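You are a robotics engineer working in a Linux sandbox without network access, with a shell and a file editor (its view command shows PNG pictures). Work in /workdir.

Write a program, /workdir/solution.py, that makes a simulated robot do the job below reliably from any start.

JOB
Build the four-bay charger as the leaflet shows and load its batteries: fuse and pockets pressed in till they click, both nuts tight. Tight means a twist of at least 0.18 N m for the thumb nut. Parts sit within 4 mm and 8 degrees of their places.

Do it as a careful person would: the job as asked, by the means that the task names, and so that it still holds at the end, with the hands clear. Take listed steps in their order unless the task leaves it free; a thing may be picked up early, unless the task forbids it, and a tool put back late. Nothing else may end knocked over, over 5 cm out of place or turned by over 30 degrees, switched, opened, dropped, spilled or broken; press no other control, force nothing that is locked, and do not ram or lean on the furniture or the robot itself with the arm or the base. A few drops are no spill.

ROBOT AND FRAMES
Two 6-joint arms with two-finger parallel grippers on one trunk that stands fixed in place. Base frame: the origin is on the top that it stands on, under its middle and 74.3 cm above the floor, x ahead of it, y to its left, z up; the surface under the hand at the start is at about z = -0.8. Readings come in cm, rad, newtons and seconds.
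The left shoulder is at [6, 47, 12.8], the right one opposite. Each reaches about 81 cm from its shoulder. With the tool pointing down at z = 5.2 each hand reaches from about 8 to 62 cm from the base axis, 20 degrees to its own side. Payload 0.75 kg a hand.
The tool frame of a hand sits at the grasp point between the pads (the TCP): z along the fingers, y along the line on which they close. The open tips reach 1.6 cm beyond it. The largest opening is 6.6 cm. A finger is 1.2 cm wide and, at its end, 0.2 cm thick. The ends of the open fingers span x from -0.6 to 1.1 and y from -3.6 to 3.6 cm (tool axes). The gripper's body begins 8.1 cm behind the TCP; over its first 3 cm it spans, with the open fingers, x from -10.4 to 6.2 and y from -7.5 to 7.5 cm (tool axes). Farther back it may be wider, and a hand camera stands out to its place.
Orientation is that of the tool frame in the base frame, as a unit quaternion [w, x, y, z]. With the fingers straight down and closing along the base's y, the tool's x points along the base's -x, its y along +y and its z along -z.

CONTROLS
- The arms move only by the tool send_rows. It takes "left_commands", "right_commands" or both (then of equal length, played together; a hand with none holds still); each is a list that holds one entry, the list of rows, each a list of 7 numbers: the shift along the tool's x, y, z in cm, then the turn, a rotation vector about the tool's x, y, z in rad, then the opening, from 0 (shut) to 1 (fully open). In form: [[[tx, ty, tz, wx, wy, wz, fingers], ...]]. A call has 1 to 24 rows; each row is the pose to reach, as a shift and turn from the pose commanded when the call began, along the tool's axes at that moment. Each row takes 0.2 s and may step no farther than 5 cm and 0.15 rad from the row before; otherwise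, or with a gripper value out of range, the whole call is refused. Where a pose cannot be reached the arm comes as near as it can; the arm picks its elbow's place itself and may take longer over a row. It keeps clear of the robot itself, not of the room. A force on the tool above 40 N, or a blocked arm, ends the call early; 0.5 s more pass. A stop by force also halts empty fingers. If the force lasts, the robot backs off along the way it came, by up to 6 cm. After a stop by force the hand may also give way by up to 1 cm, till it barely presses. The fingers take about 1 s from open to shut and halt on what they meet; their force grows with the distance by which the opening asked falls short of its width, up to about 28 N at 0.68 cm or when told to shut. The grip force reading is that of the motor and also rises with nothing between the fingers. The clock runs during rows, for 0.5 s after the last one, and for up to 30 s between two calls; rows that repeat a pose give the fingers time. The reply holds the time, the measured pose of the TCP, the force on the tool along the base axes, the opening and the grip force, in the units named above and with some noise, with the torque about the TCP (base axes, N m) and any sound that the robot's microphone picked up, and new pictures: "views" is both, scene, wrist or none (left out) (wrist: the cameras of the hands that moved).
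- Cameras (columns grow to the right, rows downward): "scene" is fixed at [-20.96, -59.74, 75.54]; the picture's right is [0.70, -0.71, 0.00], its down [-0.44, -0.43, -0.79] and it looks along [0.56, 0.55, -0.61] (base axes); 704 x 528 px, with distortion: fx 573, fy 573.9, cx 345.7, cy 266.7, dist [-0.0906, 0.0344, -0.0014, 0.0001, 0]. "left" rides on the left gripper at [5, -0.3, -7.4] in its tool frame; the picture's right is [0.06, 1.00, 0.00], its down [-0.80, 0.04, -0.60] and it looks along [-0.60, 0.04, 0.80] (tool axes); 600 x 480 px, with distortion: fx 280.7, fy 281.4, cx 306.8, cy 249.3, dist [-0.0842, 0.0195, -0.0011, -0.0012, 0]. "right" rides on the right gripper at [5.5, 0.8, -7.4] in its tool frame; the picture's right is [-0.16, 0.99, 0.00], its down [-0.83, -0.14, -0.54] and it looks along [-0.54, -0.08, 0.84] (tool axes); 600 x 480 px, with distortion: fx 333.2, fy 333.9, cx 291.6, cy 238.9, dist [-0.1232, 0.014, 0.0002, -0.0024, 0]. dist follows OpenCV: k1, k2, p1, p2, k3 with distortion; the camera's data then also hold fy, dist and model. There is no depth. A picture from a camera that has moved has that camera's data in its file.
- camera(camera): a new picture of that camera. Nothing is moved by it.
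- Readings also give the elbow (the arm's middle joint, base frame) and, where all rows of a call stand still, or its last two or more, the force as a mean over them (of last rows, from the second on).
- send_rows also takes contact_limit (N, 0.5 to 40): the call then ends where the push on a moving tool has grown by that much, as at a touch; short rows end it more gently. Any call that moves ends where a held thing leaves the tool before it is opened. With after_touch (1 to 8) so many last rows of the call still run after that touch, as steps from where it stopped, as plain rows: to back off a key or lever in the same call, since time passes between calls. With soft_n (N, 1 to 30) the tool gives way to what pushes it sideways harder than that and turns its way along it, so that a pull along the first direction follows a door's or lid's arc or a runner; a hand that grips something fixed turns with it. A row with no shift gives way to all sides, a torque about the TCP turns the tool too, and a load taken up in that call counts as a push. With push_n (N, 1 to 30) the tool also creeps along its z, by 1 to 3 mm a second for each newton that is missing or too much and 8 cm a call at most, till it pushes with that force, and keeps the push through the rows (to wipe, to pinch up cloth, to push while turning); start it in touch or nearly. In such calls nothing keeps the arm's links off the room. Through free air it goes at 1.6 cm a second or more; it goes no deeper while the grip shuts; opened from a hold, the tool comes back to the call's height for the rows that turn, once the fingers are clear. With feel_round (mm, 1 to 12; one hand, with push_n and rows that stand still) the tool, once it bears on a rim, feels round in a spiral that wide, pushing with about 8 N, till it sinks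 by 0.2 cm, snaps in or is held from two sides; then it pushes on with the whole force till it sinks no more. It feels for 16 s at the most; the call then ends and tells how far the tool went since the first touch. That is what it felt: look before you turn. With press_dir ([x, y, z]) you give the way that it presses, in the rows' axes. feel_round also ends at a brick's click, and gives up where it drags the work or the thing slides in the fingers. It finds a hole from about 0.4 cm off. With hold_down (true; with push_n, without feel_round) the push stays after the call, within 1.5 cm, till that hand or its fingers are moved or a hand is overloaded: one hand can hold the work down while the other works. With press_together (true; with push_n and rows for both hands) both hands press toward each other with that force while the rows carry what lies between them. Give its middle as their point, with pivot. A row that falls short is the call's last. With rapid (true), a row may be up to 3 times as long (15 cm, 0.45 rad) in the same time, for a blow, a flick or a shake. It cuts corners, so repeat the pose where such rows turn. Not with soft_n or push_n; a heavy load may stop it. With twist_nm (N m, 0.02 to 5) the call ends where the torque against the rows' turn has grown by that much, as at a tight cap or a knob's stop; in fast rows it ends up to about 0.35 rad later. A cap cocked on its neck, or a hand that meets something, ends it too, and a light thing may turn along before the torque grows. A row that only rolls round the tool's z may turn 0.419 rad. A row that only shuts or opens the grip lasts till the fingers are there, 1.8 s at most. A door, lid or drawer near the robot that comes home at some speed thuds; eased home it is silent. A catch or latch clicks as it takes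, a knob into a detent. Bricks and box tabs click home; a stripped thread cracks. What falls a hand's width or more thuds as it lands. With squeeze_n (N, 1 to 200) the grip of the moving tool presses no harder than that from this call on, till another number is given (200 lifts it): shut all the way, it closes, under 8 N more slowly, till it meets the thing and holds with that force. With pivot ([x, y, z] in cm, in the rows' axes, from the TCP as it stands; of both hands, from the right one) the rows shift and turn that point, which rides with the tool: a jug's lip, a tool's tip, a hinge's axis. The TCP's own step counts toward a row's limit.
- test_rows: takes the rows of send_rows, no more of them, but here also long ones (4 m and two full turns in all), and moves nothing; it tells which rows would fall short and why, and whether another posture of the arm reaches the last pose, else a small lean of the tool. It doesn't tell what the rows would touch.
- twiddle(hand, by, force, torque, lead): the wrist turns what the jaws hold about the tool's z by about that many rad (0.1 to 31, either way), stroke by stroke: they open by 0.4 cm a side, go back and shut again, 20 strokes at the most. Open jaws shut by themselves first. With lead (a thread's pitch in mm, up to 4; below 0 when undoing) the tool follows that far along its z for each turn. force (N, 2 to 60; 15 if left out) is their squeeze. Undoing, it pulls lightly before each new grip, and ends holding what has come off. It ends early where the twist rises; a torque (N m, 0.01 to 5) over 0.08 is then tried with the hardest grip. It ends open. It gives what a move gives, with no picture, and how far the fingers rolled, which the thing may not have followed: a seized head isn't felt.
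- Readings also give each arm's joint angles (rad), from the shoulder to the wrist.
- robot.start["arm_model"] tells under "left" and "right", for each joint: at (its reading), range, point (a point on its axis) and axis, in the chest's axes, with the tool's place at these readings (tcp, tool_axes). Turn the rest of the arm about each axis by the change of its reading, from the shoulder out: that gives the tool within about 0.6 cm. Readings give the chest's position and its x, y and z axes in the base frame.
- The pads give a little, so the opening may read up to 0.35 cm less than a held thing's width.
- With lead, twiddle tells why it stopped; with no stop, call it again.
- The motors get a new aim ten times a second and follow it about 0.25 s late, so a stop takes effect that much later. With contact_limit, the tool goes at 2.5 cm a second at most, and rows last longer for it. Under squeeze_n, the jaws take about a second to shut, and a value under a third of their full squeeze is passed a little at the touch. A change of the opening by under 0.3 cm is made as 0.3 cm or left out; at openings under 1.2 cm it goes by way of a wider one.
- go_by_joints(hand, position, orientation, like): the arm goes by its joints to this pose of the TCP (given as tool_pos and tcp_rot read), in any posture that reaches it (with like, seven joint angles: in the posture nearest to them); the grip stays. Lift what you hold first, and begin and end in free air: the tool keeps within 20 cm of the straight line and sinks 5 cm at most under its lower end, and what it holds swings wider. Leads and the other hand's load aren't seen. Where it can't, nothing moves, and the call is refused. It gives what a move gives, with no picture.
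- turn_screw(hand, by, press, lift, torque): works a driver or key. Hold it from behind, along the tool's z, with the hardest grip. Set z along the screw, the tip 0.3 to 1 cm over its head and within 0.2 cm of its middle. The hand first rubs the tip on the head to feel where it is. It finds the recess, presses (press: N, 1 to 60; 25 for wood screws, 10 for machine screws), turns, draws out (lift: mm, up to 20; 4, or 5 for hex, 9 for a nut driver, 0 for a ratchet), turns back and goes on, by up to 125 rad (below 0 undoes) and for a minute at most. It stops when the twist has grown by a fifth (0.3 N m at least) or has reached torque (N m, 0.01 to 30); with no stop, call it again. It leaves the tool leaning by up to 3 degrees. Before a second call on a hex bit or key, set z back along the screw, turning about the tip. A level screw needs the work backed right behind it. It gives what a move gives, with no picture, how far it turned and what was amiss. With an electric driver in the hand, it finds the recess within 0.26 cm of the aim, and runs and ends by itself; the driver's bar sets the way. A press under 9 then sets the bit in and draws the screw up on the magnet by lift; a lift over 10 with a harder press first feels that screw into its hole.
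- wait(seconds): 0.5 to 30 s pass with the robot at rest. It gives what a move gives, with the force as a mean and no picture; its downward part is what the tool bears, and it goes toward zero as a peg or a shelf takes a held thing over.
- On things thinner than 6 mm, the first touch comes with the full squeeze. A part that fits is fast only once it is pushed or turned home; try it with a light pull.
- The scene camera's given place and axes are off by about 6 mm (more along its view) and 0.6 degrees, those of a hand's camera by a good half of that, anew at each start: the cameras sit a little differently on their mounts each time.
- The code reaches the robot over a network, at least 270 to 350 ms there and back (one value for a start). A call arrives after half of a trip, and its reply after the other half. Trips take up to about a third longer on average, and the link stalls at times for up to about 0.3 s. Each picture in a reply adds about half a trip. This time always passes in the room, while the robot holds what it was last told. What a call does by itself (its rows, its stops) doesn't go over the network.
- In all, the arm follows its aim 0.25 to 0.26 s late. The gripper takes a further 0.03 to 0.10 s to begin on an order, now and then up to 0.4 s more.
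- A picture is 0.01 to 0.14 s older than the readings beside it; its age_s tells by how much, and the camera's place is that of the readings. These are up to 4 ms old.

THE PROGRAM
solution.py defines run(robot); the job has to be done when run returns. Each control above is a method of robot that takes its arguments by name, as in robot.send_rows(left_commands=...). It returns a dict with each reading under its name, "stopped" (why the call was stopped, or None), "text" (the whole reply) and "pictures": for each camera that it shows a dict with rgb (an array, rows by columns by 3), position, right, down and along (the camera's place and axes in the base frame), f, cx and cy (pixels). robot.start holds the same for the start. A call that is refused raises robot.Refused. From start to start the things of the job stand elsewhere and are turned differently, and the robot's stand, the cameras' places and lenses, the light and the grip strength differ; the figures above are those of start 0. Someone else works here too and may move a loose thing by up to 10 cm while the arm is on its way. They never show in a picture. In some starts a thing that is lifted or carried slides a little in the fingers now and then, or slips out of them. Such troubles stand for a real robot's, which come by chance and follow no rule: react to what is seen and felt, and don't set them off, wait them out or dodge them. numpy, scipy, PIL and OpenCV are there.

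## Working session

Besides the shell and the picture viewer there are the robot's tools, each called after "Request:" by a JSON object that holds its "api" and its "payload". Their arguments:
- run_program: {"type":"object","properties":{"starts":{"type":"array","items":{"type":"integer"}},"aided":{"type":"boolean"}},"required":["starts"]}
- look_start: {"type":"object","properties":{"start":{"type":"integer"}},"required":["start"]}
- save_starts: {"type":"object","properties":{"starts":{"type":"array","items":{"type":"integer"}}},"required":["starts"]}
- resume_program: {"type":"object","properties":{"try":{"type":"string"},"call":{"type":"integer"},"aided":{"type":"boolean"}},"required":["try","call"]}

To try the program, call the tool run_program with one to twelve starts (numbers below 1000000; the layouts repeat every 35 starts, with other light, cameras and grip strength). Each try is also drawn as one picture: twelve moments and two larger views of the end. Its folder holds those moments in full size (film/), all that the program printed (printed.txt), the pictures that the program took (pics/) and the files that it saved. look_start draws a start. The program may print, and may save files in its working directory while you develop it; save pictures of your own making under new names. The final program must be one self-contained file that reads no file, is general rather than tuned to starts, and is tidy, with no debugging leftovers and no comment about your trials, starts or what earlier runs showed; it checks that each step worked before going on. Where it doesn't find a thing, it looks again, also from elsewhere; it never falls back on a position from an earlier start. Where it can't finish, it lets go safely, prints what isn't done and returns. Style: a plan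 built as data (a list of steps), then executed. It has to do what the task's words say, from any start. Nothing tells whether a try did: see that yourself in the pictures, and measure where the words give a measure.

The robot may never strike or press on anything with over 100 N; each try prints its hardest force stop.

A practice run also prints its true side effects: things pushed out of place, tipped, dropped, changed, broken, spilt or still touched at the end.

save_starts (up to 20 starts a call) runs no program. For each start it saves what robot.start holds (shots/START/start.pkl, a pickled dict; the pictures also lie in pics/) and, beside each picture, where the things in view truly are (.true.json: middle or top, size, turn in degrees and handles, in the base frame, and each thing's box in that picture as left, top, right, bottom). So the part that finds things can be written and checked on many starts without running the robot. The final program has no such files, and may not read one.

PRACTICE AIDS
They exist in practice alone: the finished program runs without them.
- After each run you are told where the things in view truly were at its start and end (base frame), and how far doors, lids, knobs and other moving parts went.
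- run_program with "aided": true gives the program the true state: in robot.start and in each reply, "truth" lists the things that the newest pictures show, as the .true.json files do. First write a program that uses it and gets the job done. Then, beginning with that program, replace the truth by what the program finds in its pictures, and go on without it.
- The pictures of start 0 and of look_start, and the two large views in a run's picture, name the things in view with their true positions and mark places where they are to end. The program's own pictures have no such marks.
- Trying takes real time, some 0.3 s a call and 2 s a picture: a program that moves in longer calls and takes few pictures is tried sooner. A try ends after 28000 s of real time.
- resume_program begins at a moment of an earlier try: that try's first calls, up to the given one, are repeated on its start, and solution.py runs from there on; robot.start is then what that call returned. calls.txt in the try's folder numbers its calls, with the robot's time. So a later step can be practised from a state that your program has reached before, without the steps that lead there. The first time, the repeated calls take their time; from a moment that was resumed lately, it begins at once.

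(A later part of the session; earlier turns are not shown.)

```bash
cd /workdir; ls; ls tries 2>/dev/null | tail -30; wc -l src/*.py
```

```text
pics
runs
shots
solution.py
src
start0
tmp
tools
   207 src/a_geometry.py
   163 src/b_models.py
   302 src/c_vision.py
    84 src/d_chain.py
   149 src/e_belief.py
    97 src/f_clutter.py
   417 src/g_arm.py
    91 src/h_views.py
   246 src/i_detect.py
   113 src/i_hunt.py
   293 src/j_world.py
   239 src/k_grips.py
   138 src/l_survey.py
   518 src/m_work.py
    36 src/n_run.py
  3093 total
```

```bash
cd /workdir; cat src/b_models.py src/j_world.py
```

```text
# --------------------------------------------------------------------------
# The shapes of the kit, for size 1, and of the robot's hands and feet
# --------------------------------------------------------------------------

TABLE, METAL, BLACK, SLATE, GREY = (165, 165, 165), (190, 190, 182), (52, 54, 52), (79, 86, 92), (88, 90, 96)
GREEN, IVORY, ORANGE, BLUE, STEEL = (55, 95, 55), (185, 180, 155), (218, 126, 50), (68, 96, 147), (222, 218, 210)
TEAL, YELLOW, WHITE, LABEL, DULL = (60, 150, 145), (188, 168, 75), (205, 200, 196), (175, 175, 165), (140, 138, 135)

PLATE, RACK_FLOOR, COVER_TOP, POCKET_FOOT, POCKET_FLOOR = 0.9, 0.6, 5.3, 0.95, 1.26
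CARD_SEATS = [(-6.0 + 3.2 * k, -3.5) for k in range(4)]
FUSE_SEAT, SUPPLY_SEAT, FAN_SEAT, CAPACITOR_SEAT = (6.8, -3.5), (-2.8, 3.7), (4.0, 3.7), (6.9, 4.0)
STUDS = [(-8.8, 0.0), (8.8, 0.0)]
POSTS = list(itertools.product((-9.6, 9.6), (-6.6, 6.6)))
BAYS = list(itertools.product((-4.1, 4.1), (4.7, -4.7)))
SLOTS = (-1.5, -0.5, 0.5, 1.5)
NUT_SCALLOPS, NUT_RIMS = 16, (0.31, 1.6)


def chassis_solids():
    solids = [box(0, 0, 21, 15, (0.5, PLATE), METAL), box(0, 0, 18, 12, (0, 0.5), METAL, False)]
    for seat in CARD_SEATS:
        solids += frame(*seat, 0.85, 4.74, 0.2, (PLATE, PLATE + 0.97), BLACK)
    solids += frame(*FUSE_SEAT, 0.42, 2.26, 0.35, (PLATE, PLATE + 1.17), BLACK)
    solids.append(box(*FUSE_SEAT, 0.5, 2.3, (PLATE, PLATE + 0.02), BLACK, False))
    solids += frame(*SUPPLY_SEAT, 8.56, 4.16, 0.2, (PLATE, PLATE + 0.76), BLACK)
    solids += frame(*FAN_SEAT, 1.35, 4.15, 0.2, (PLATE, PLATE + 0.96), BLACK)
    solids += ring(*CAPACITOR_SEAT, 2.18, 2.69, (PLATE, PLATE + 0.89), BLACK)
    solids += [rod(*stud, 1.0, (PLATE, 5.9), METAL) for stud in STUDS]
    return solids + [box(*post, 1.0, 1.0, (PLATE, PLATE + 0.68), METAL) for post in POSTS]


def chassis_bulk():
    """Boxes as (x, y, length, width, bottom, top)."""
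    return ([(0, 0, 21, 15, 0, PLATE), (*FUSE_SEAT, 1.15, 3.0, 0, 2.1), (*SUPPLY_SEAT, 9.0, 4.6, 0, 1.7),
             (*FAN_SEAT, 1.8, 4.6, 0, 1.9), (*CAPACITOR_SEAT, 2.6, 2.6, 0, 1.8)]
            + [(*seat, 1.25, 5.15, 0, 1.9) for seat in CARD_SEATS] + [(*post, 1, 1, 0, 2.1) for post in POSTS]
            + [(*stud, 0.9, 0.9, 0, 5.9) for stud in STUDS])


def cover_solids():
    top = (COVER_TOP - 0.03, COVER_TOP)
    solids = frame(0, 0, 20.4, 14.4, 0.3, (0, COVER_TOP), SLATE)
    solids += [block((-10.5, 10.5), ys, top, SLATE) for ys in ((-7.5, -5.63), (-3.77, 3.77), (5.63, 7.5))]
    solids += [block(xs, (-7.5, 7.5), top, SLATE) for xs in ((-10.5, -7.15), (-1.05, 1.05), (7.15, 10.5))]
    solids += [rod(*stud, 0.84, (COVER_TOP - 0.02, COVER_TOP + 0.005), BLACK) for stud in STUDS]
    return solids + [loft([(7.82, 1.23, COVER_TOP), (7.82, 1.23, 7.54), (7.5, 0.9, 7.7)], BLACK),
                     box(0, 0, 20.4, 14.4, (0, 0.01), SLATE, False)]


def card_solids():
    return [box(0, 0, 0.7, 4.6, (0, 1.15), IVORY), box(0, 0, 0.16, 4.6, (1.15, 4.0), GREEN),
            box(0, 0, 0.8, 2.2, (2.07, 3.8), BLACK)]


def supply_solids():
    holes = [box(0.7 * i, 0.8 * j - 1.2, 0.34, 0.34, (3.3, 3.405), GREY) for i in range(-5, 6) for j in range(4)]
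    return [box(0, 0, 8.4, 4.0, (0, 3.4), STEEL), box(0, 0, 4.0, 4.002, (1.1, 2.6), YELLOW)] + holes


def fan_solids():
    return [box(0, 0, 1.2, 4.0, (0, 4.0), BLACK)]


def capacitor_solids():
    return [rod(0, 0, 2.0, (0, 3.44), BLUE), rod(0, 0, 1.55, (3.0, 3.5), WHITE)]


def fuse_solids():
    return [box(0, 0, 0.26, 2.1, (0, 1.18), METAL), box(0, 0, 0.84, 2.9, (1.18, 3.38), ORANGE)]


def nut_solids(bore):
    return [rod(0, 0, 2.33, NUT_RIMS, WHITE), rod(0, 0, 1.48, (0, NUT_RIMS[0]), WHITE),
            rod(0, 0, 0.63, (-0.005, 1.605), bore)]


def pocket_solids():
    return ([loft([(5.62, 1.34, 0), (6.02, 1.74, 0.2), (6.02, 1.74, 0.82)], BLACK),
             box(0, 0, 6.74, 2.27, (0.82, POCKET_FLOOR), BLACK, False)]
            + frame(0, 0, 6.12, 1.65, 0.31, (0.82, 3.43), BLACK))


def pack_solids():
    return [loft([(5.9, 1.46, 0), (5.9, 1.46, 7.2), (5.5, 1.06, 7.43)], BLACK, 0.44),
            loft([(5.902, 1.462, 6.42), (5.902, 1.462, 7.17)], TEAL, 0.44),
            block((-2.06, 2.06), (-0.731, 0), (1.8, 6.2), LABEL)]


def rack_solids(length, width, pitch, slot, wall, height, slots=4):
    return [box(0, 0, length, width, (0, RACK_FLOOR), GREY)] + [
        piece for k in range(slots)
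        for piece in frame(pitch * (k - (slots - 1) / 2), 0, *slot, wall, (RACK_FLOOR, height), GREY)]


def pack_rack_solids(filled):
    return rack_solids(17.43, 7.69, 4.6, (1.72, 6.16), 0.35, 2.2) + [
        solid.moved(pose((4.6 * slot, 0, RACK_FLOOR), rot(QUARTER * Z)))
        for slot in filled for solid in pack_solids()[:2]]


class Kind:
    """A sort of thing: its looks, the boxes that bound it, and the turns that leave it the same."""

    def __init__(self, name, solids, bulk=None, twins=2, mass=0.02, look=None):
        self.name, self.model, self.mass = name, Model(solids), mass
        self.look = Model(look) if look else self.model    # as it is to be expected from afar
        extent = self.model.high - self.model.low
        x, y, length, width, bottom, top = np.array(bulk or [(0, 0, *extent[:2], 0, extent[2])], float).T
        self.middles = np.stack([x, y, (bottom + top) / 2], 1)
        self.halves = np.stack([length, width, top - bottom], 1) / 2
        self.round = twins > 4
        self.twins = [turned(Z * 2 * math.pi * k / twins) for k in range(twins)]
        steps = [np.linspace(-1, 1, int(min(side / 0.8, 7)) + 2) for side in extent]
        grid = np.array(list(itertools.product(*steps)))
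        self.shell = self.model.middle + grid[np.abs(grid).max(1) == 1] * extent / 2


CHASSIS = Kind("chassis", chassis_solids(), chassis_bulk(), twins=1)
COVER = Kind("cover", cover_solids(), [(0, 0, 21, 15, 0, COVER_TOP), (0, 0, 7.8, 1.2, 0, 7.7)], mass=0.2)
STUD = Kind("stud", [cone(0, 0, [(0.59, -0.3), (0.59, 1.05), (0.47, 1.3)], WHITE)], [(0, 0, 0.5, 0.5, 0, 1.3)], 12)
CARD = Kind("card", card_solids(), [(0, 0, 0.7, 4.6, 0, 1.2), (0, 0, 0.4, 4.6, 0, 4), (0, 0, 0.8, 2.2, 0, 3.8)])
SUPPLY = Kind("power supply", supply_solids(), mass=0.1)
FAN = Kind("fan", fan_solids())
CAPACITOR = Kind("capacitor", capacitor_solids(), twins=12)
FUSE = Kind("fuse", fuse_solids(), [(0, 0, 0.4, 2.2, 0, 1.2), (0, 0, 0.9, 2.9, 1.2, 3.4)])
NUT = Kind("nut", nut_solids(DULL), twins=12, look=nut_solids(BLACK))
POCKET = Kind("pocket", pocket_solids())
PACK = Kind("pack", pack_solids(), twins=1, mass=0.08)
CARD_RACK = Kind("card rack", rack_solids(13.6, 6.32, 3.6, (0.7, 4.6), 0.45, 1.6),
                 [(0, 0, 13.6, 6.32, 0, RACK_FLOOR)] + [(3.6 * slot, 0, 1.76, 5.66, 0, 1.6) for slot in SLOTS])
PACK_RACK = Kind("pack rack", pack_rack_solids(()), look=pack_rack_solids(SLOTS))
HOLDER = Kind("fuse holder", rack_solids(2.4, 3.9, 0, (0.5, 2.3), 0.4, 1.6, slots=1))

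FULL_OPENING = 6.6
FINGER_TIP = 1.65
FINGER_OUTLINE = [(-0.21, 0, FINGER_TIP), (0.78, 0, FINGER_TIP), (-0.21, 0.16, FINGER_TIP), (0.78, 0.16, FINGER_TIP),
                  (3.0, 0.6, -5), (-2.6, 0.67, -5), (2.2, 3.1, -5), (-2.6, 3.1, -5), (-2.6, 0.8, -8), (-2.6, 3, -8)]
FINGERS = {side: Model([Solid(np.array(FINGER_OUTLINE) * (1, side, 1), BLACK, False)]) for side in (-1, 1)}


def finger_balls():
    """Balls (x, y, z, radius) that fill the finger on the tool's +y side when the grip is shut."""
    balls = []
    for back in (0.1, 0.5, 1.0, 1.7, 2.6, 3.7, 5.1, 6.7, 8.4):
        radius = min(0.08 + 0.175 * back, 1.25)
        first, last = max(-0.21 - 0.36 * back, -2.4), min(0.78 + 0.29 * back, 2.9)
        balls += [(x, 0.1 * back + radius, FINGER_TIP - back, radius)
                  for x in np.linspace(first + 0.7 * radius, last - 0.7 * radius, 3)]
    return np.array(balls)


FINGER_BALLS = finger_balls()
PALM_BALLS = np.array([(0, y, -8.7, 2.2) for y in (-5.7, -2.9, 0, 2.9, 5.7)]
                      + [(-1.5, 0, -11.2, 3.3), (-5.5, 0, -11.5, 2.6), (-8.2, -1, -11.9, 2.8), (-8.2, 1, -11.9, 2.8),
                         (3.3, 0, -9.0, 1.8)])
# The robot's own feet as boxes (x, y, length, width, bottom, top): about a shoulder, and about the trunk.
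ARM_FOOT = [(-8.2, 0, 24.2, 20.4, -1, 1.0), (0, 0, 10, 10, 0, 15), (-12, 0, 14, 11, 0, 6)]
OCTAGONS = [(0, 0, 20, 8.2, -1, 1.0), (0, 0, 14, 5.8, 0, 9)]    # each of them four times, turned by 45 degrees
SPACER = [(-5.0, 0, 30.6, 20.6, -1, 0)]                          # under a foot, too thin to be in the way
TRUNK = [(0, 0, 10, 7, -1, 4), (0, 0, 7, 10, -1, 4), (-1, 0, 8, 7, 0, 13), (-8, 0, 14, 6, 0, 30),
         (-20, 0, 26, 14, 0, 90)]


# --------------------------------------------------------------------------
# The things on the bench
# --------------------------------------------------------------------------

FEET_MARGIN = 0.8    # cm that the robot keeps off the tall parts of its own body at the least
ARMS_MARGIN = 2.5    # and between its arms
LEAFLET_LEAN = 30 * DEG
UNMAPPED = [(80, 0, 60, 300, 0, 34), (90, 0, 50, 300, 0, 200), (35, -90, 70, 56, 0, 24)]
RESTING = spread((0.25, 0.25, 0.1), (0.5, 0.5, 3))    # how well a thing that has just been found is known
SHOVED = spread((0.4, 0.4, 0), (0, 0, 2))             # and the work, after it may have been pushed
RACKS = {CARD: (CARD_RACK, 3.6, 0), PACK: (PACK_RACK, 4.6, QUARTER)}    # rack, pitch of its slots, turn in a slot


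class Thing:
    def __init__(self, kind, belief):
        self.kind, self.belief = kind, belief
        self.found = self.fast = self.fitted = False
        self.frame = Frame(belief, belief.table, np.eye(4), np.zeros((6, 6)))

    @property
    def pose(self):
        return self.frame.pose

    @property
    def body(self):
        return Body(self.kind.model, self.pose, self.belief.size)

    @property
    def boxes(self):
        return boxes_at(self.pose, self.kind.middles * self.belief.size, self.kind.halves * self.belief.size)


def nearest_twin(thing, where):
    """Of the poses that look like the given one, the one that is least turned from the thing's."""
    return min(where @ thing.kind.twins, key=lambda twin: norm(between(thing.pose, twin)[3:]))


class World:
    KIT = {CHASSIS: 1, COVER: 1, PACK: 4, PACK_RACK: 1, CARD: 4, CARD_RACK: 1, SUPPLY: 1, POCKET: 4, FAN: 1,
           CAPACITOR: 1, FUSE: 1, NUT: 2, HOLDER: 1, STUD: 2}

    def __init__(self, rig):
        self.rig, self.belief = rig, rig.belief
        self.things = [Thing(kind, self.belief) for kind, count in self.KIT.items() for _ in range(count)]
        self.chassis, self.cover = self.things[:2]
        self.terrain, self.glances = None, 0
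        stands = [pose(arm.chain.shoulder * (1, 1, 0)) for arm in rig.arms]
        self.feet = np.vstack([upright_boxes(np.eye(4), TRUNK)] + [upright_boxes(stand, ARM_FOOT) for stand in stands]
                              + [upright_boxes(stand @ turned(k * 45 * DEG * Z), OCTAGONS)
                                 for stand in stands for k in range(4)])
        self.footprints = Clutter([self.feet] + [upright_boxes(stand, SPACER) for stand in stands])

    @property
    def floor(self):
        return self.belief.table.pose[2, 3]

    @property
    def work(self):
        """What shows of the charger."""
        return self.cover if self.cover.fitted else self.chassis

    @property
    def shapeless(self):
        """What stands about and has no model."""
        return Clutter([self.feet], terrain=self.terrain)

    def bodies(self, *but):
        return [thing.body for thing in self.things if thing.found and thing not in but]

    def clutter(self, arm=None, but=None, reserved=(), margin=ARMS_MARGIN):
        """What is in the way; with an arm given, the other arm too.  Before the bench is mapped, all that is low."""
        others = [other.balls(other.joints.true) for other in self.rig.arms if arm and other is not arm]
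        boxes = [grown(self.feet, FEET_MARGIN * (self.feet[:, 5:6] > 1.5))]
        boxes += [ball_boxes(balls + (0, 0, 0, margin)) for balls in (*others, *reserved)]
        if not self.terrain:
            return Clutter(boxes + [upright_boxes(np.eye(4), UNMAPPED)], 10.0)
        boxes += [thing.boxes for thing in self.things if thing.found and thing is not but]
        return Clutter(boxes, self.floor, self.terrain)

    def map_terrain(self, views):
        """Maps what is neither a known thing nor the robot, as high as the table is not seen past it; further views
        wear the map down.  What reaches to the back is a leaning leaflet or the wall; what seems tall close to the
        robot is where the cameras could not look."""
        cells = Terrain.CELLS
        looks, clears = self.glances = self.glances + carve(views, self.bodies(), cells, self.floor)
        heights = np.cumprod(clears <= 0.2 * looks, -1).sum(-1) - 1.5
        solid = ndimage.median_filter(heights, 3) > 3
        behind = np.cumsum(np.cumprod(solid[::-1], 0)[::-1], 0) * (np.abs(cells[..., 1]) < 58)
        leaflet = ndimage.maximum_filter(behind, (7, 1)) > 0
        heights = np.where(leaflet, np.minimum(heights, behind / math.tan(LEAFLET_LEAN)), heights)
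        ground = np.concatenate([cells, np.full_like(cells, (self.floor + 0.5, 0))], -1)
        known = Clutter([thing.boxes for thing in self.things if thing.found]).gaps(ground)
        heights[(known < np.where(behind > 0, 1.0, 1.8)) | (heights < 1)] = 0
        heights[(self.footprints.gaps(ground) < 2.5) | ((cells[..., 0] < 18) & (heights > 12))] = 0
        heights[(cells[..., 0] < 34) & (np.abs(cells[..., 1]) < 58) & (heights > 12)] = 12
        patches, _ = ndimage.label(heights > 0)
        heights[np.bincount(patches.ravel())[patches] < 4] = 0
        wall = -1 - behind[-1, np.abs(cells[0, :, 1]) < 58].min()
        heights[wall:] = heights[(np.abs(cells[..., 1]) > 66) & (heights > 28)] = Terrain.TOP
        self.terrain = Terrain(np.minimum(heights, self.terrain.heights) if self.terrain else heights, self.floor)

    def sight(self, view, thing, least, fewest):
        """Fits a thing to a view; the filter learns from the fit if it is good.  Returns the fit or None."""
        belief, arm = self.belief, view.arm
        relative, jacobian = belief.relation(arm.camera, thing.frame)
        jacobian = np.vstack([jacobian, np.eye(1, Belief.ROOM)])
        guess, radius = Body(thing.kind.model, relative, belief.size), thing.kind.model.radius
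        others = [body.seen_from(arm.camera.pose) for body in self.bodies(thing) + view.other_fingers]
        others = view.fingers + nearby(guess, others)
        slack = np.diag([0.012] * 3 + [0.012 / radius] * 3 + [0.025 / radius]) ** 2
        result = fit(view.picture, guess, 2 * jacobian @ belief.covariance @ jacobian.T + slack, others, rivals=4)
        if result.match < least or result.points < fewest:
            return None
        belief.learn(jacobian, *result.told(guess, slack))
        return result

    def calibrate(self, views, least):
        """Learns the errors of the arms and the place of the work from those of the views that show it."""
        stands = [(arm.joints.read, arm.joints.load) for arm in self.rig.arms]
        corners = self.chassis.body.points(CHASSIS.middles)
        shares = [np.mean(view.window.margins(carry(inverse(view.pose), corners)) > 0) for view in views]
        waiting, used = [views[k] for k in np.argsort(shares)[::-1] if shares[k] > 0.4], []
        for view in waiting * 2:
            view.arm.stand(view.angles, view.load)
            if view not in used and self.sight(view, self.work, least, 150):
                used.append(view)
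        for arm, stand in zip(self.rig.arms, stands):
            arm.stand(*stand)
        return used

    def spot_chassis(self, views):
        """Finds the chassis before the arms are calibrated, in one view at a time."""
        middle = np.array([[28.0, y, 0.0] for y in (-10, 0, 10, 20)])
        for view in sorted(views, key=lambda one: -one.window.margins(carry(inverse(one.pose), middle)).sum()):
            for score, where in USUAL_RESTS[CHASSIS].candidates([view], BENCH, self.floor, self.belief.size, 1):
                guess = Body(CHASSIS.model, where, self.belief.size).seen_from(view.pose)
                if score > 0.45 and fit(view.picture, guess, np.pad(spread(1.2, 3), (0, 1)), view.fingers).match > 0.6:
                    self.chassis.frame.put(self.belief.table, where, spread((2, 2, 0), (0, 0, 4)))
                    self.chassis.found = self.chassis.fitted = True
                    return
        raise Trouble("the chassis is not to be seen")

    def place_studs(self):
        """Takes the studs to be in the middle of the cover's holes, till they are seen."""
        height = COVER_TOP + PLATE * (self.work is self.chassis)
        for stud, place in zip(self.present(STUD) or self.missing(STUD), STUDS):
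            where = self.work.pose @ pose(np.append(place, height) * self.belief.size)
            stud.frame.put(self.work.frame, where, spread((0.09, 0.09, 0.03), 0))
            stud.found = stud.fitted = True

    def lose(self, thing):
        """The thing is not where it was thought to be; that place is kept as a hint."""
        thing.frame.attach(self.belief.table)
        thing.found = False

    def fallen(self, thing, views, spots):
        """Where a thing that may lie in any way could be, with its middle near one of the spots."""
        kind, size, bodies = thing.kind, self.belief.size, self.bodies(thing)
        traces = [Traces(view, bodies + view.other_fingers, self.shapeless) for view in views]
        poses = hunt(kind, size, traces, spots, self.floor, 14)
        free = [where for where in poses[2:] if thing.found or not self.taken(kind, where, sure=True)]
        return [scrutinise(kind, where, size, witnesses(Body(kind.model, where, size), views, bodies, 6), self.floor)
                for where in poses[:2] + free[:3]]

    def study(self, thing, views, guesses):
        """Finds out how a thing sits, which may be raised or tilted."""
        witnessed = witnesses(thing.body, views, self.bodies(thing), 5)
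        finds = [examine(thing.kind, where, self.belief.size, witnessed[::order], level)
                 for where in guesses for order, level in ((1, True), (1, False), (-1, False))]
        if views and all(find.score < SURE for find in finds):
            finds += self.fallen(thing, views, thing.body.points(thing.kind.shell))
        best = max(finds, key=lambda find: find.score)
        if best.score > DOUBTFUL:
            thing.frame.put(thing.frame.parent, nearest_twin(thing, best.pose), spread(0.1, 1.5))
        return best.score > DOUBTFUL

    def follow_work(self, views, corners):
        """Finds the chassis, or the cover on it, after it has been moved; what is fitted goes along."""
        top, size = self.work, self.belief.size
        loose = [thing.body for thing in self.things if thing.found and not thing.fitted]
        for _, where in USUAL_RESTS[top.kind].candidates(views, corners, top.pose[2, 3], size, 3):
            find = examine(top.kind, where, size, witnesses(Body(top.kind.model, where, size), views, loose, 5))
            if find.score > DOUBTFUL:
                moved = nearest_twin(top, find.pose) @ inverse(top.pose)
                slid = nudge(between(self.chassis.pose, moved @ self.chassis.pose) * (1, 1, 0, 0, 0, 1))
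                self.chassis.frame.put(self.belief.table, self.chassis.pose @ slid, SHOVED)
                return

    def perches(self, kind, corners):
        """Points within the corners at which the middle of a thing could be that rests on something."""
        grid = np.stack(np.meshgrid(*(np.arange(low, high, 0.6) for low, high in np.transpose(corners)),
                                    self.floor + np.arange(0.4, 17, 0.6)), -1).reshape(-1, 3)
        known = Clutter([thing.boxes for thing in self.things if thing.found], self.floor)
        grid = grid[known.gaps(dots(grid) + (0, 0, 0, kind.model.radius)) < 0.3]
        return grid[self.shapeless.gaps(dots(grid)) > 0.3]

    def missing(self, kind):
        return [thing for thing in self.things if thing.kind is kind and not thing.found]

    def raised(self, kind, where):
        """How far above the bench the lowest point of a thing at that pose is."""
        return carry(where, kind.model.corners * self.belief.size)[:, 2].min() - self.floor

    def perched(self, kind, where):
        return self.raised(kind, where) > 0.8

    def buried(self, where):
        """Whether a place lies under a leaflet or beyond what has been mapped."""
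        return self.shapeless.gaps(dots(where[:3, 3] * (1, 1, 0) + (self.floor + 14) * Z)) < -0.5

    def taken(self, kind, where, sure=False):
        """Whether a thing at that pose would stand in something else; one that is surely seen may be in the work."""
        hosts = {thing.kind for thing in self.things if sure and thing.fitted} - {kind} | set(RACKS.get(kind, ())[:1])
        if not self.perched(kind, where):
            hosts.discard(COVER)
        boxes = [grown(self.feet, -0.45 * sure)]
        boxes += [thing.boxes for thing in self.things if thing.found and thing.kind not in hosts]
        core = carry(where, (0.6 * kind.shell + 0.4 * kind.model.middle) * self.belief.size)
        return Clutter(boxes).gaps(dots(core)).min() < 0

    def rack_places(self, kind, slots):
        """The poses of a thing that stands in its rack, so many pitches from the middle."""
        rack_kind, pitch, turn = RACKS.get(kind, (None, 0, 0))
        return [rack.pose @ pose(np.array([slot * pitch, 0, RACK_FLOOR]) * self.belief.size, rot(turn * Z))
                for rack in self.present(rack_kind) for slot in slots]

    def in_slot(self, thing):
        return any(norm((place - thing.pose)[:3, 3]) < 0.7 for place in self.rack_places(thing.kind, SLOTS))

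    def guesses(self, kind, views, corners, seats):
        """Poses worth trying: the seats, in and between the slots of the rack, then what looks right from above."""
        yield from (where for where in seats if not self.taken(kind, where, sure=True))
        yield from (where for where in self.rack_places(kind, (*SLOTS, -1, 0, 1)) if not self.taken(kind, where))
        candidates = USUAL_RESTS[kind].candidates(views, corners, self.floor, self.belief.size, 200)
        yield from (where for _, where in candidates if not (self.taken(kind, where) or self.buried(where)))

    def present(self, kind):
        return [thing for thing in self.things if thing.kind is kind and thing.found]

    def loose(self, kind):
        return [thing for thing in self.present(kind) if not thing.fitted]

    def usual_finds(self, kind, views, corners, seats=()):
        """Where the missing things of a kind could be, if they lie in their usual way."""
        size, rest, wanted, finds = self.belief.size, USUAL_RESTS[kind], len(self.missing(kind)), []
        for where in self.guesses(kind, views, corners, seats):
            sure = [Body(kind.model, find.pose, size) for find in finds if find.score > SURE]
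            if len(sure) >= wanted or len(finds) >= wanted + 16:
                break
            body = Body(kind.model, where, size)
            if any(norm(body.middle - other.middle) < 1.5 for other in sure):
                continue
            witnessed = witnesses(body, views, self.bodies(), 5)
            find = examine(kind, where, size, witnessed)
            if find.score > DOUBTFUL / 2 and rest.yaws[-1] > math.pi:
                other = examine(kind, swung(Body(kind.model, find.pose, size), math.pi * Z), size, witnessed)
                find = max(find, other, key=lambda one: one.score)
            finds.append(find)
        return finds

    def credit(self, find):
        """A find's score; less if it is perched among other things, whose own edges may mimic it."""
        if self.taken(find.kind, find.pose, find.score > SURE) or self.raised(find.kind, find.pose) < -1.2:
            return 0.0
        return 0.66 * find.score if self.perched(find.kind, find.pose) else find.score

    def accept(self, finds, least=DOUBTFUL):
        """Takes the best of the finds for the missing things.  A fan, which looks the same on each of its edges,
        is taken to have turned no more than it must have."""
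        for find in sorted(finds, key=lambda one: -one.score - self.credit(one)):
            if find.score > least and self.credit(find):
                body = Body(find.kind.model, find.pose, self.belief.size)
                alike = [swung(body, k * QUARTER * find.pose[:3, 0]) for k in range(4 if find.kind is FAN else 1)]
                for thing in self.missing(find.kind)[:1]:
                    where = min(alike, key=lambda one: norm(between(thing.pose, nearest_twin(thing, one))[3:]))
                    thing.frame.put(self.belief.table, where, RESTING)
                    thing.found = True
                    self.terrain = self.terrain and self.terrain.without(thing.boxes)

    def take_stock(self, views):
        """Finds what is missing and lies in its usual way, the large things first."""
        for kinds in ([COVER, CARD_RACK, PACK_RACK], [PACK, CARD], [HOLDER, SUPPLY, FAN, CAPACITOR, FUSE, POCKET, NUT]):
            self.accept([find for kind in filter(self.missing, kinds) for find in self.usual_finds(kind, views, BENCH)])

    def read_marks(self, thing, views):
        """Settles which way round a thing is; returns whether that is as it was thought."""
        witnessed, size, same = witnesses(thing.body, views, self.bodies(thing), 16), self.belief.size, True
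        for evidence, axis, height in MARKS.get(thing.kind, ()):
            swap = pose(height * size * Z, rot(math.pi * axis)) @ pose(-height * size * Z)
            if evidence(Body(thing.kind.model, thing.pose @ swap, size), witnessed) > evidence(thing.body, witnessed):
                thing.frame.relabel(swap)
                same = False
        return same
```

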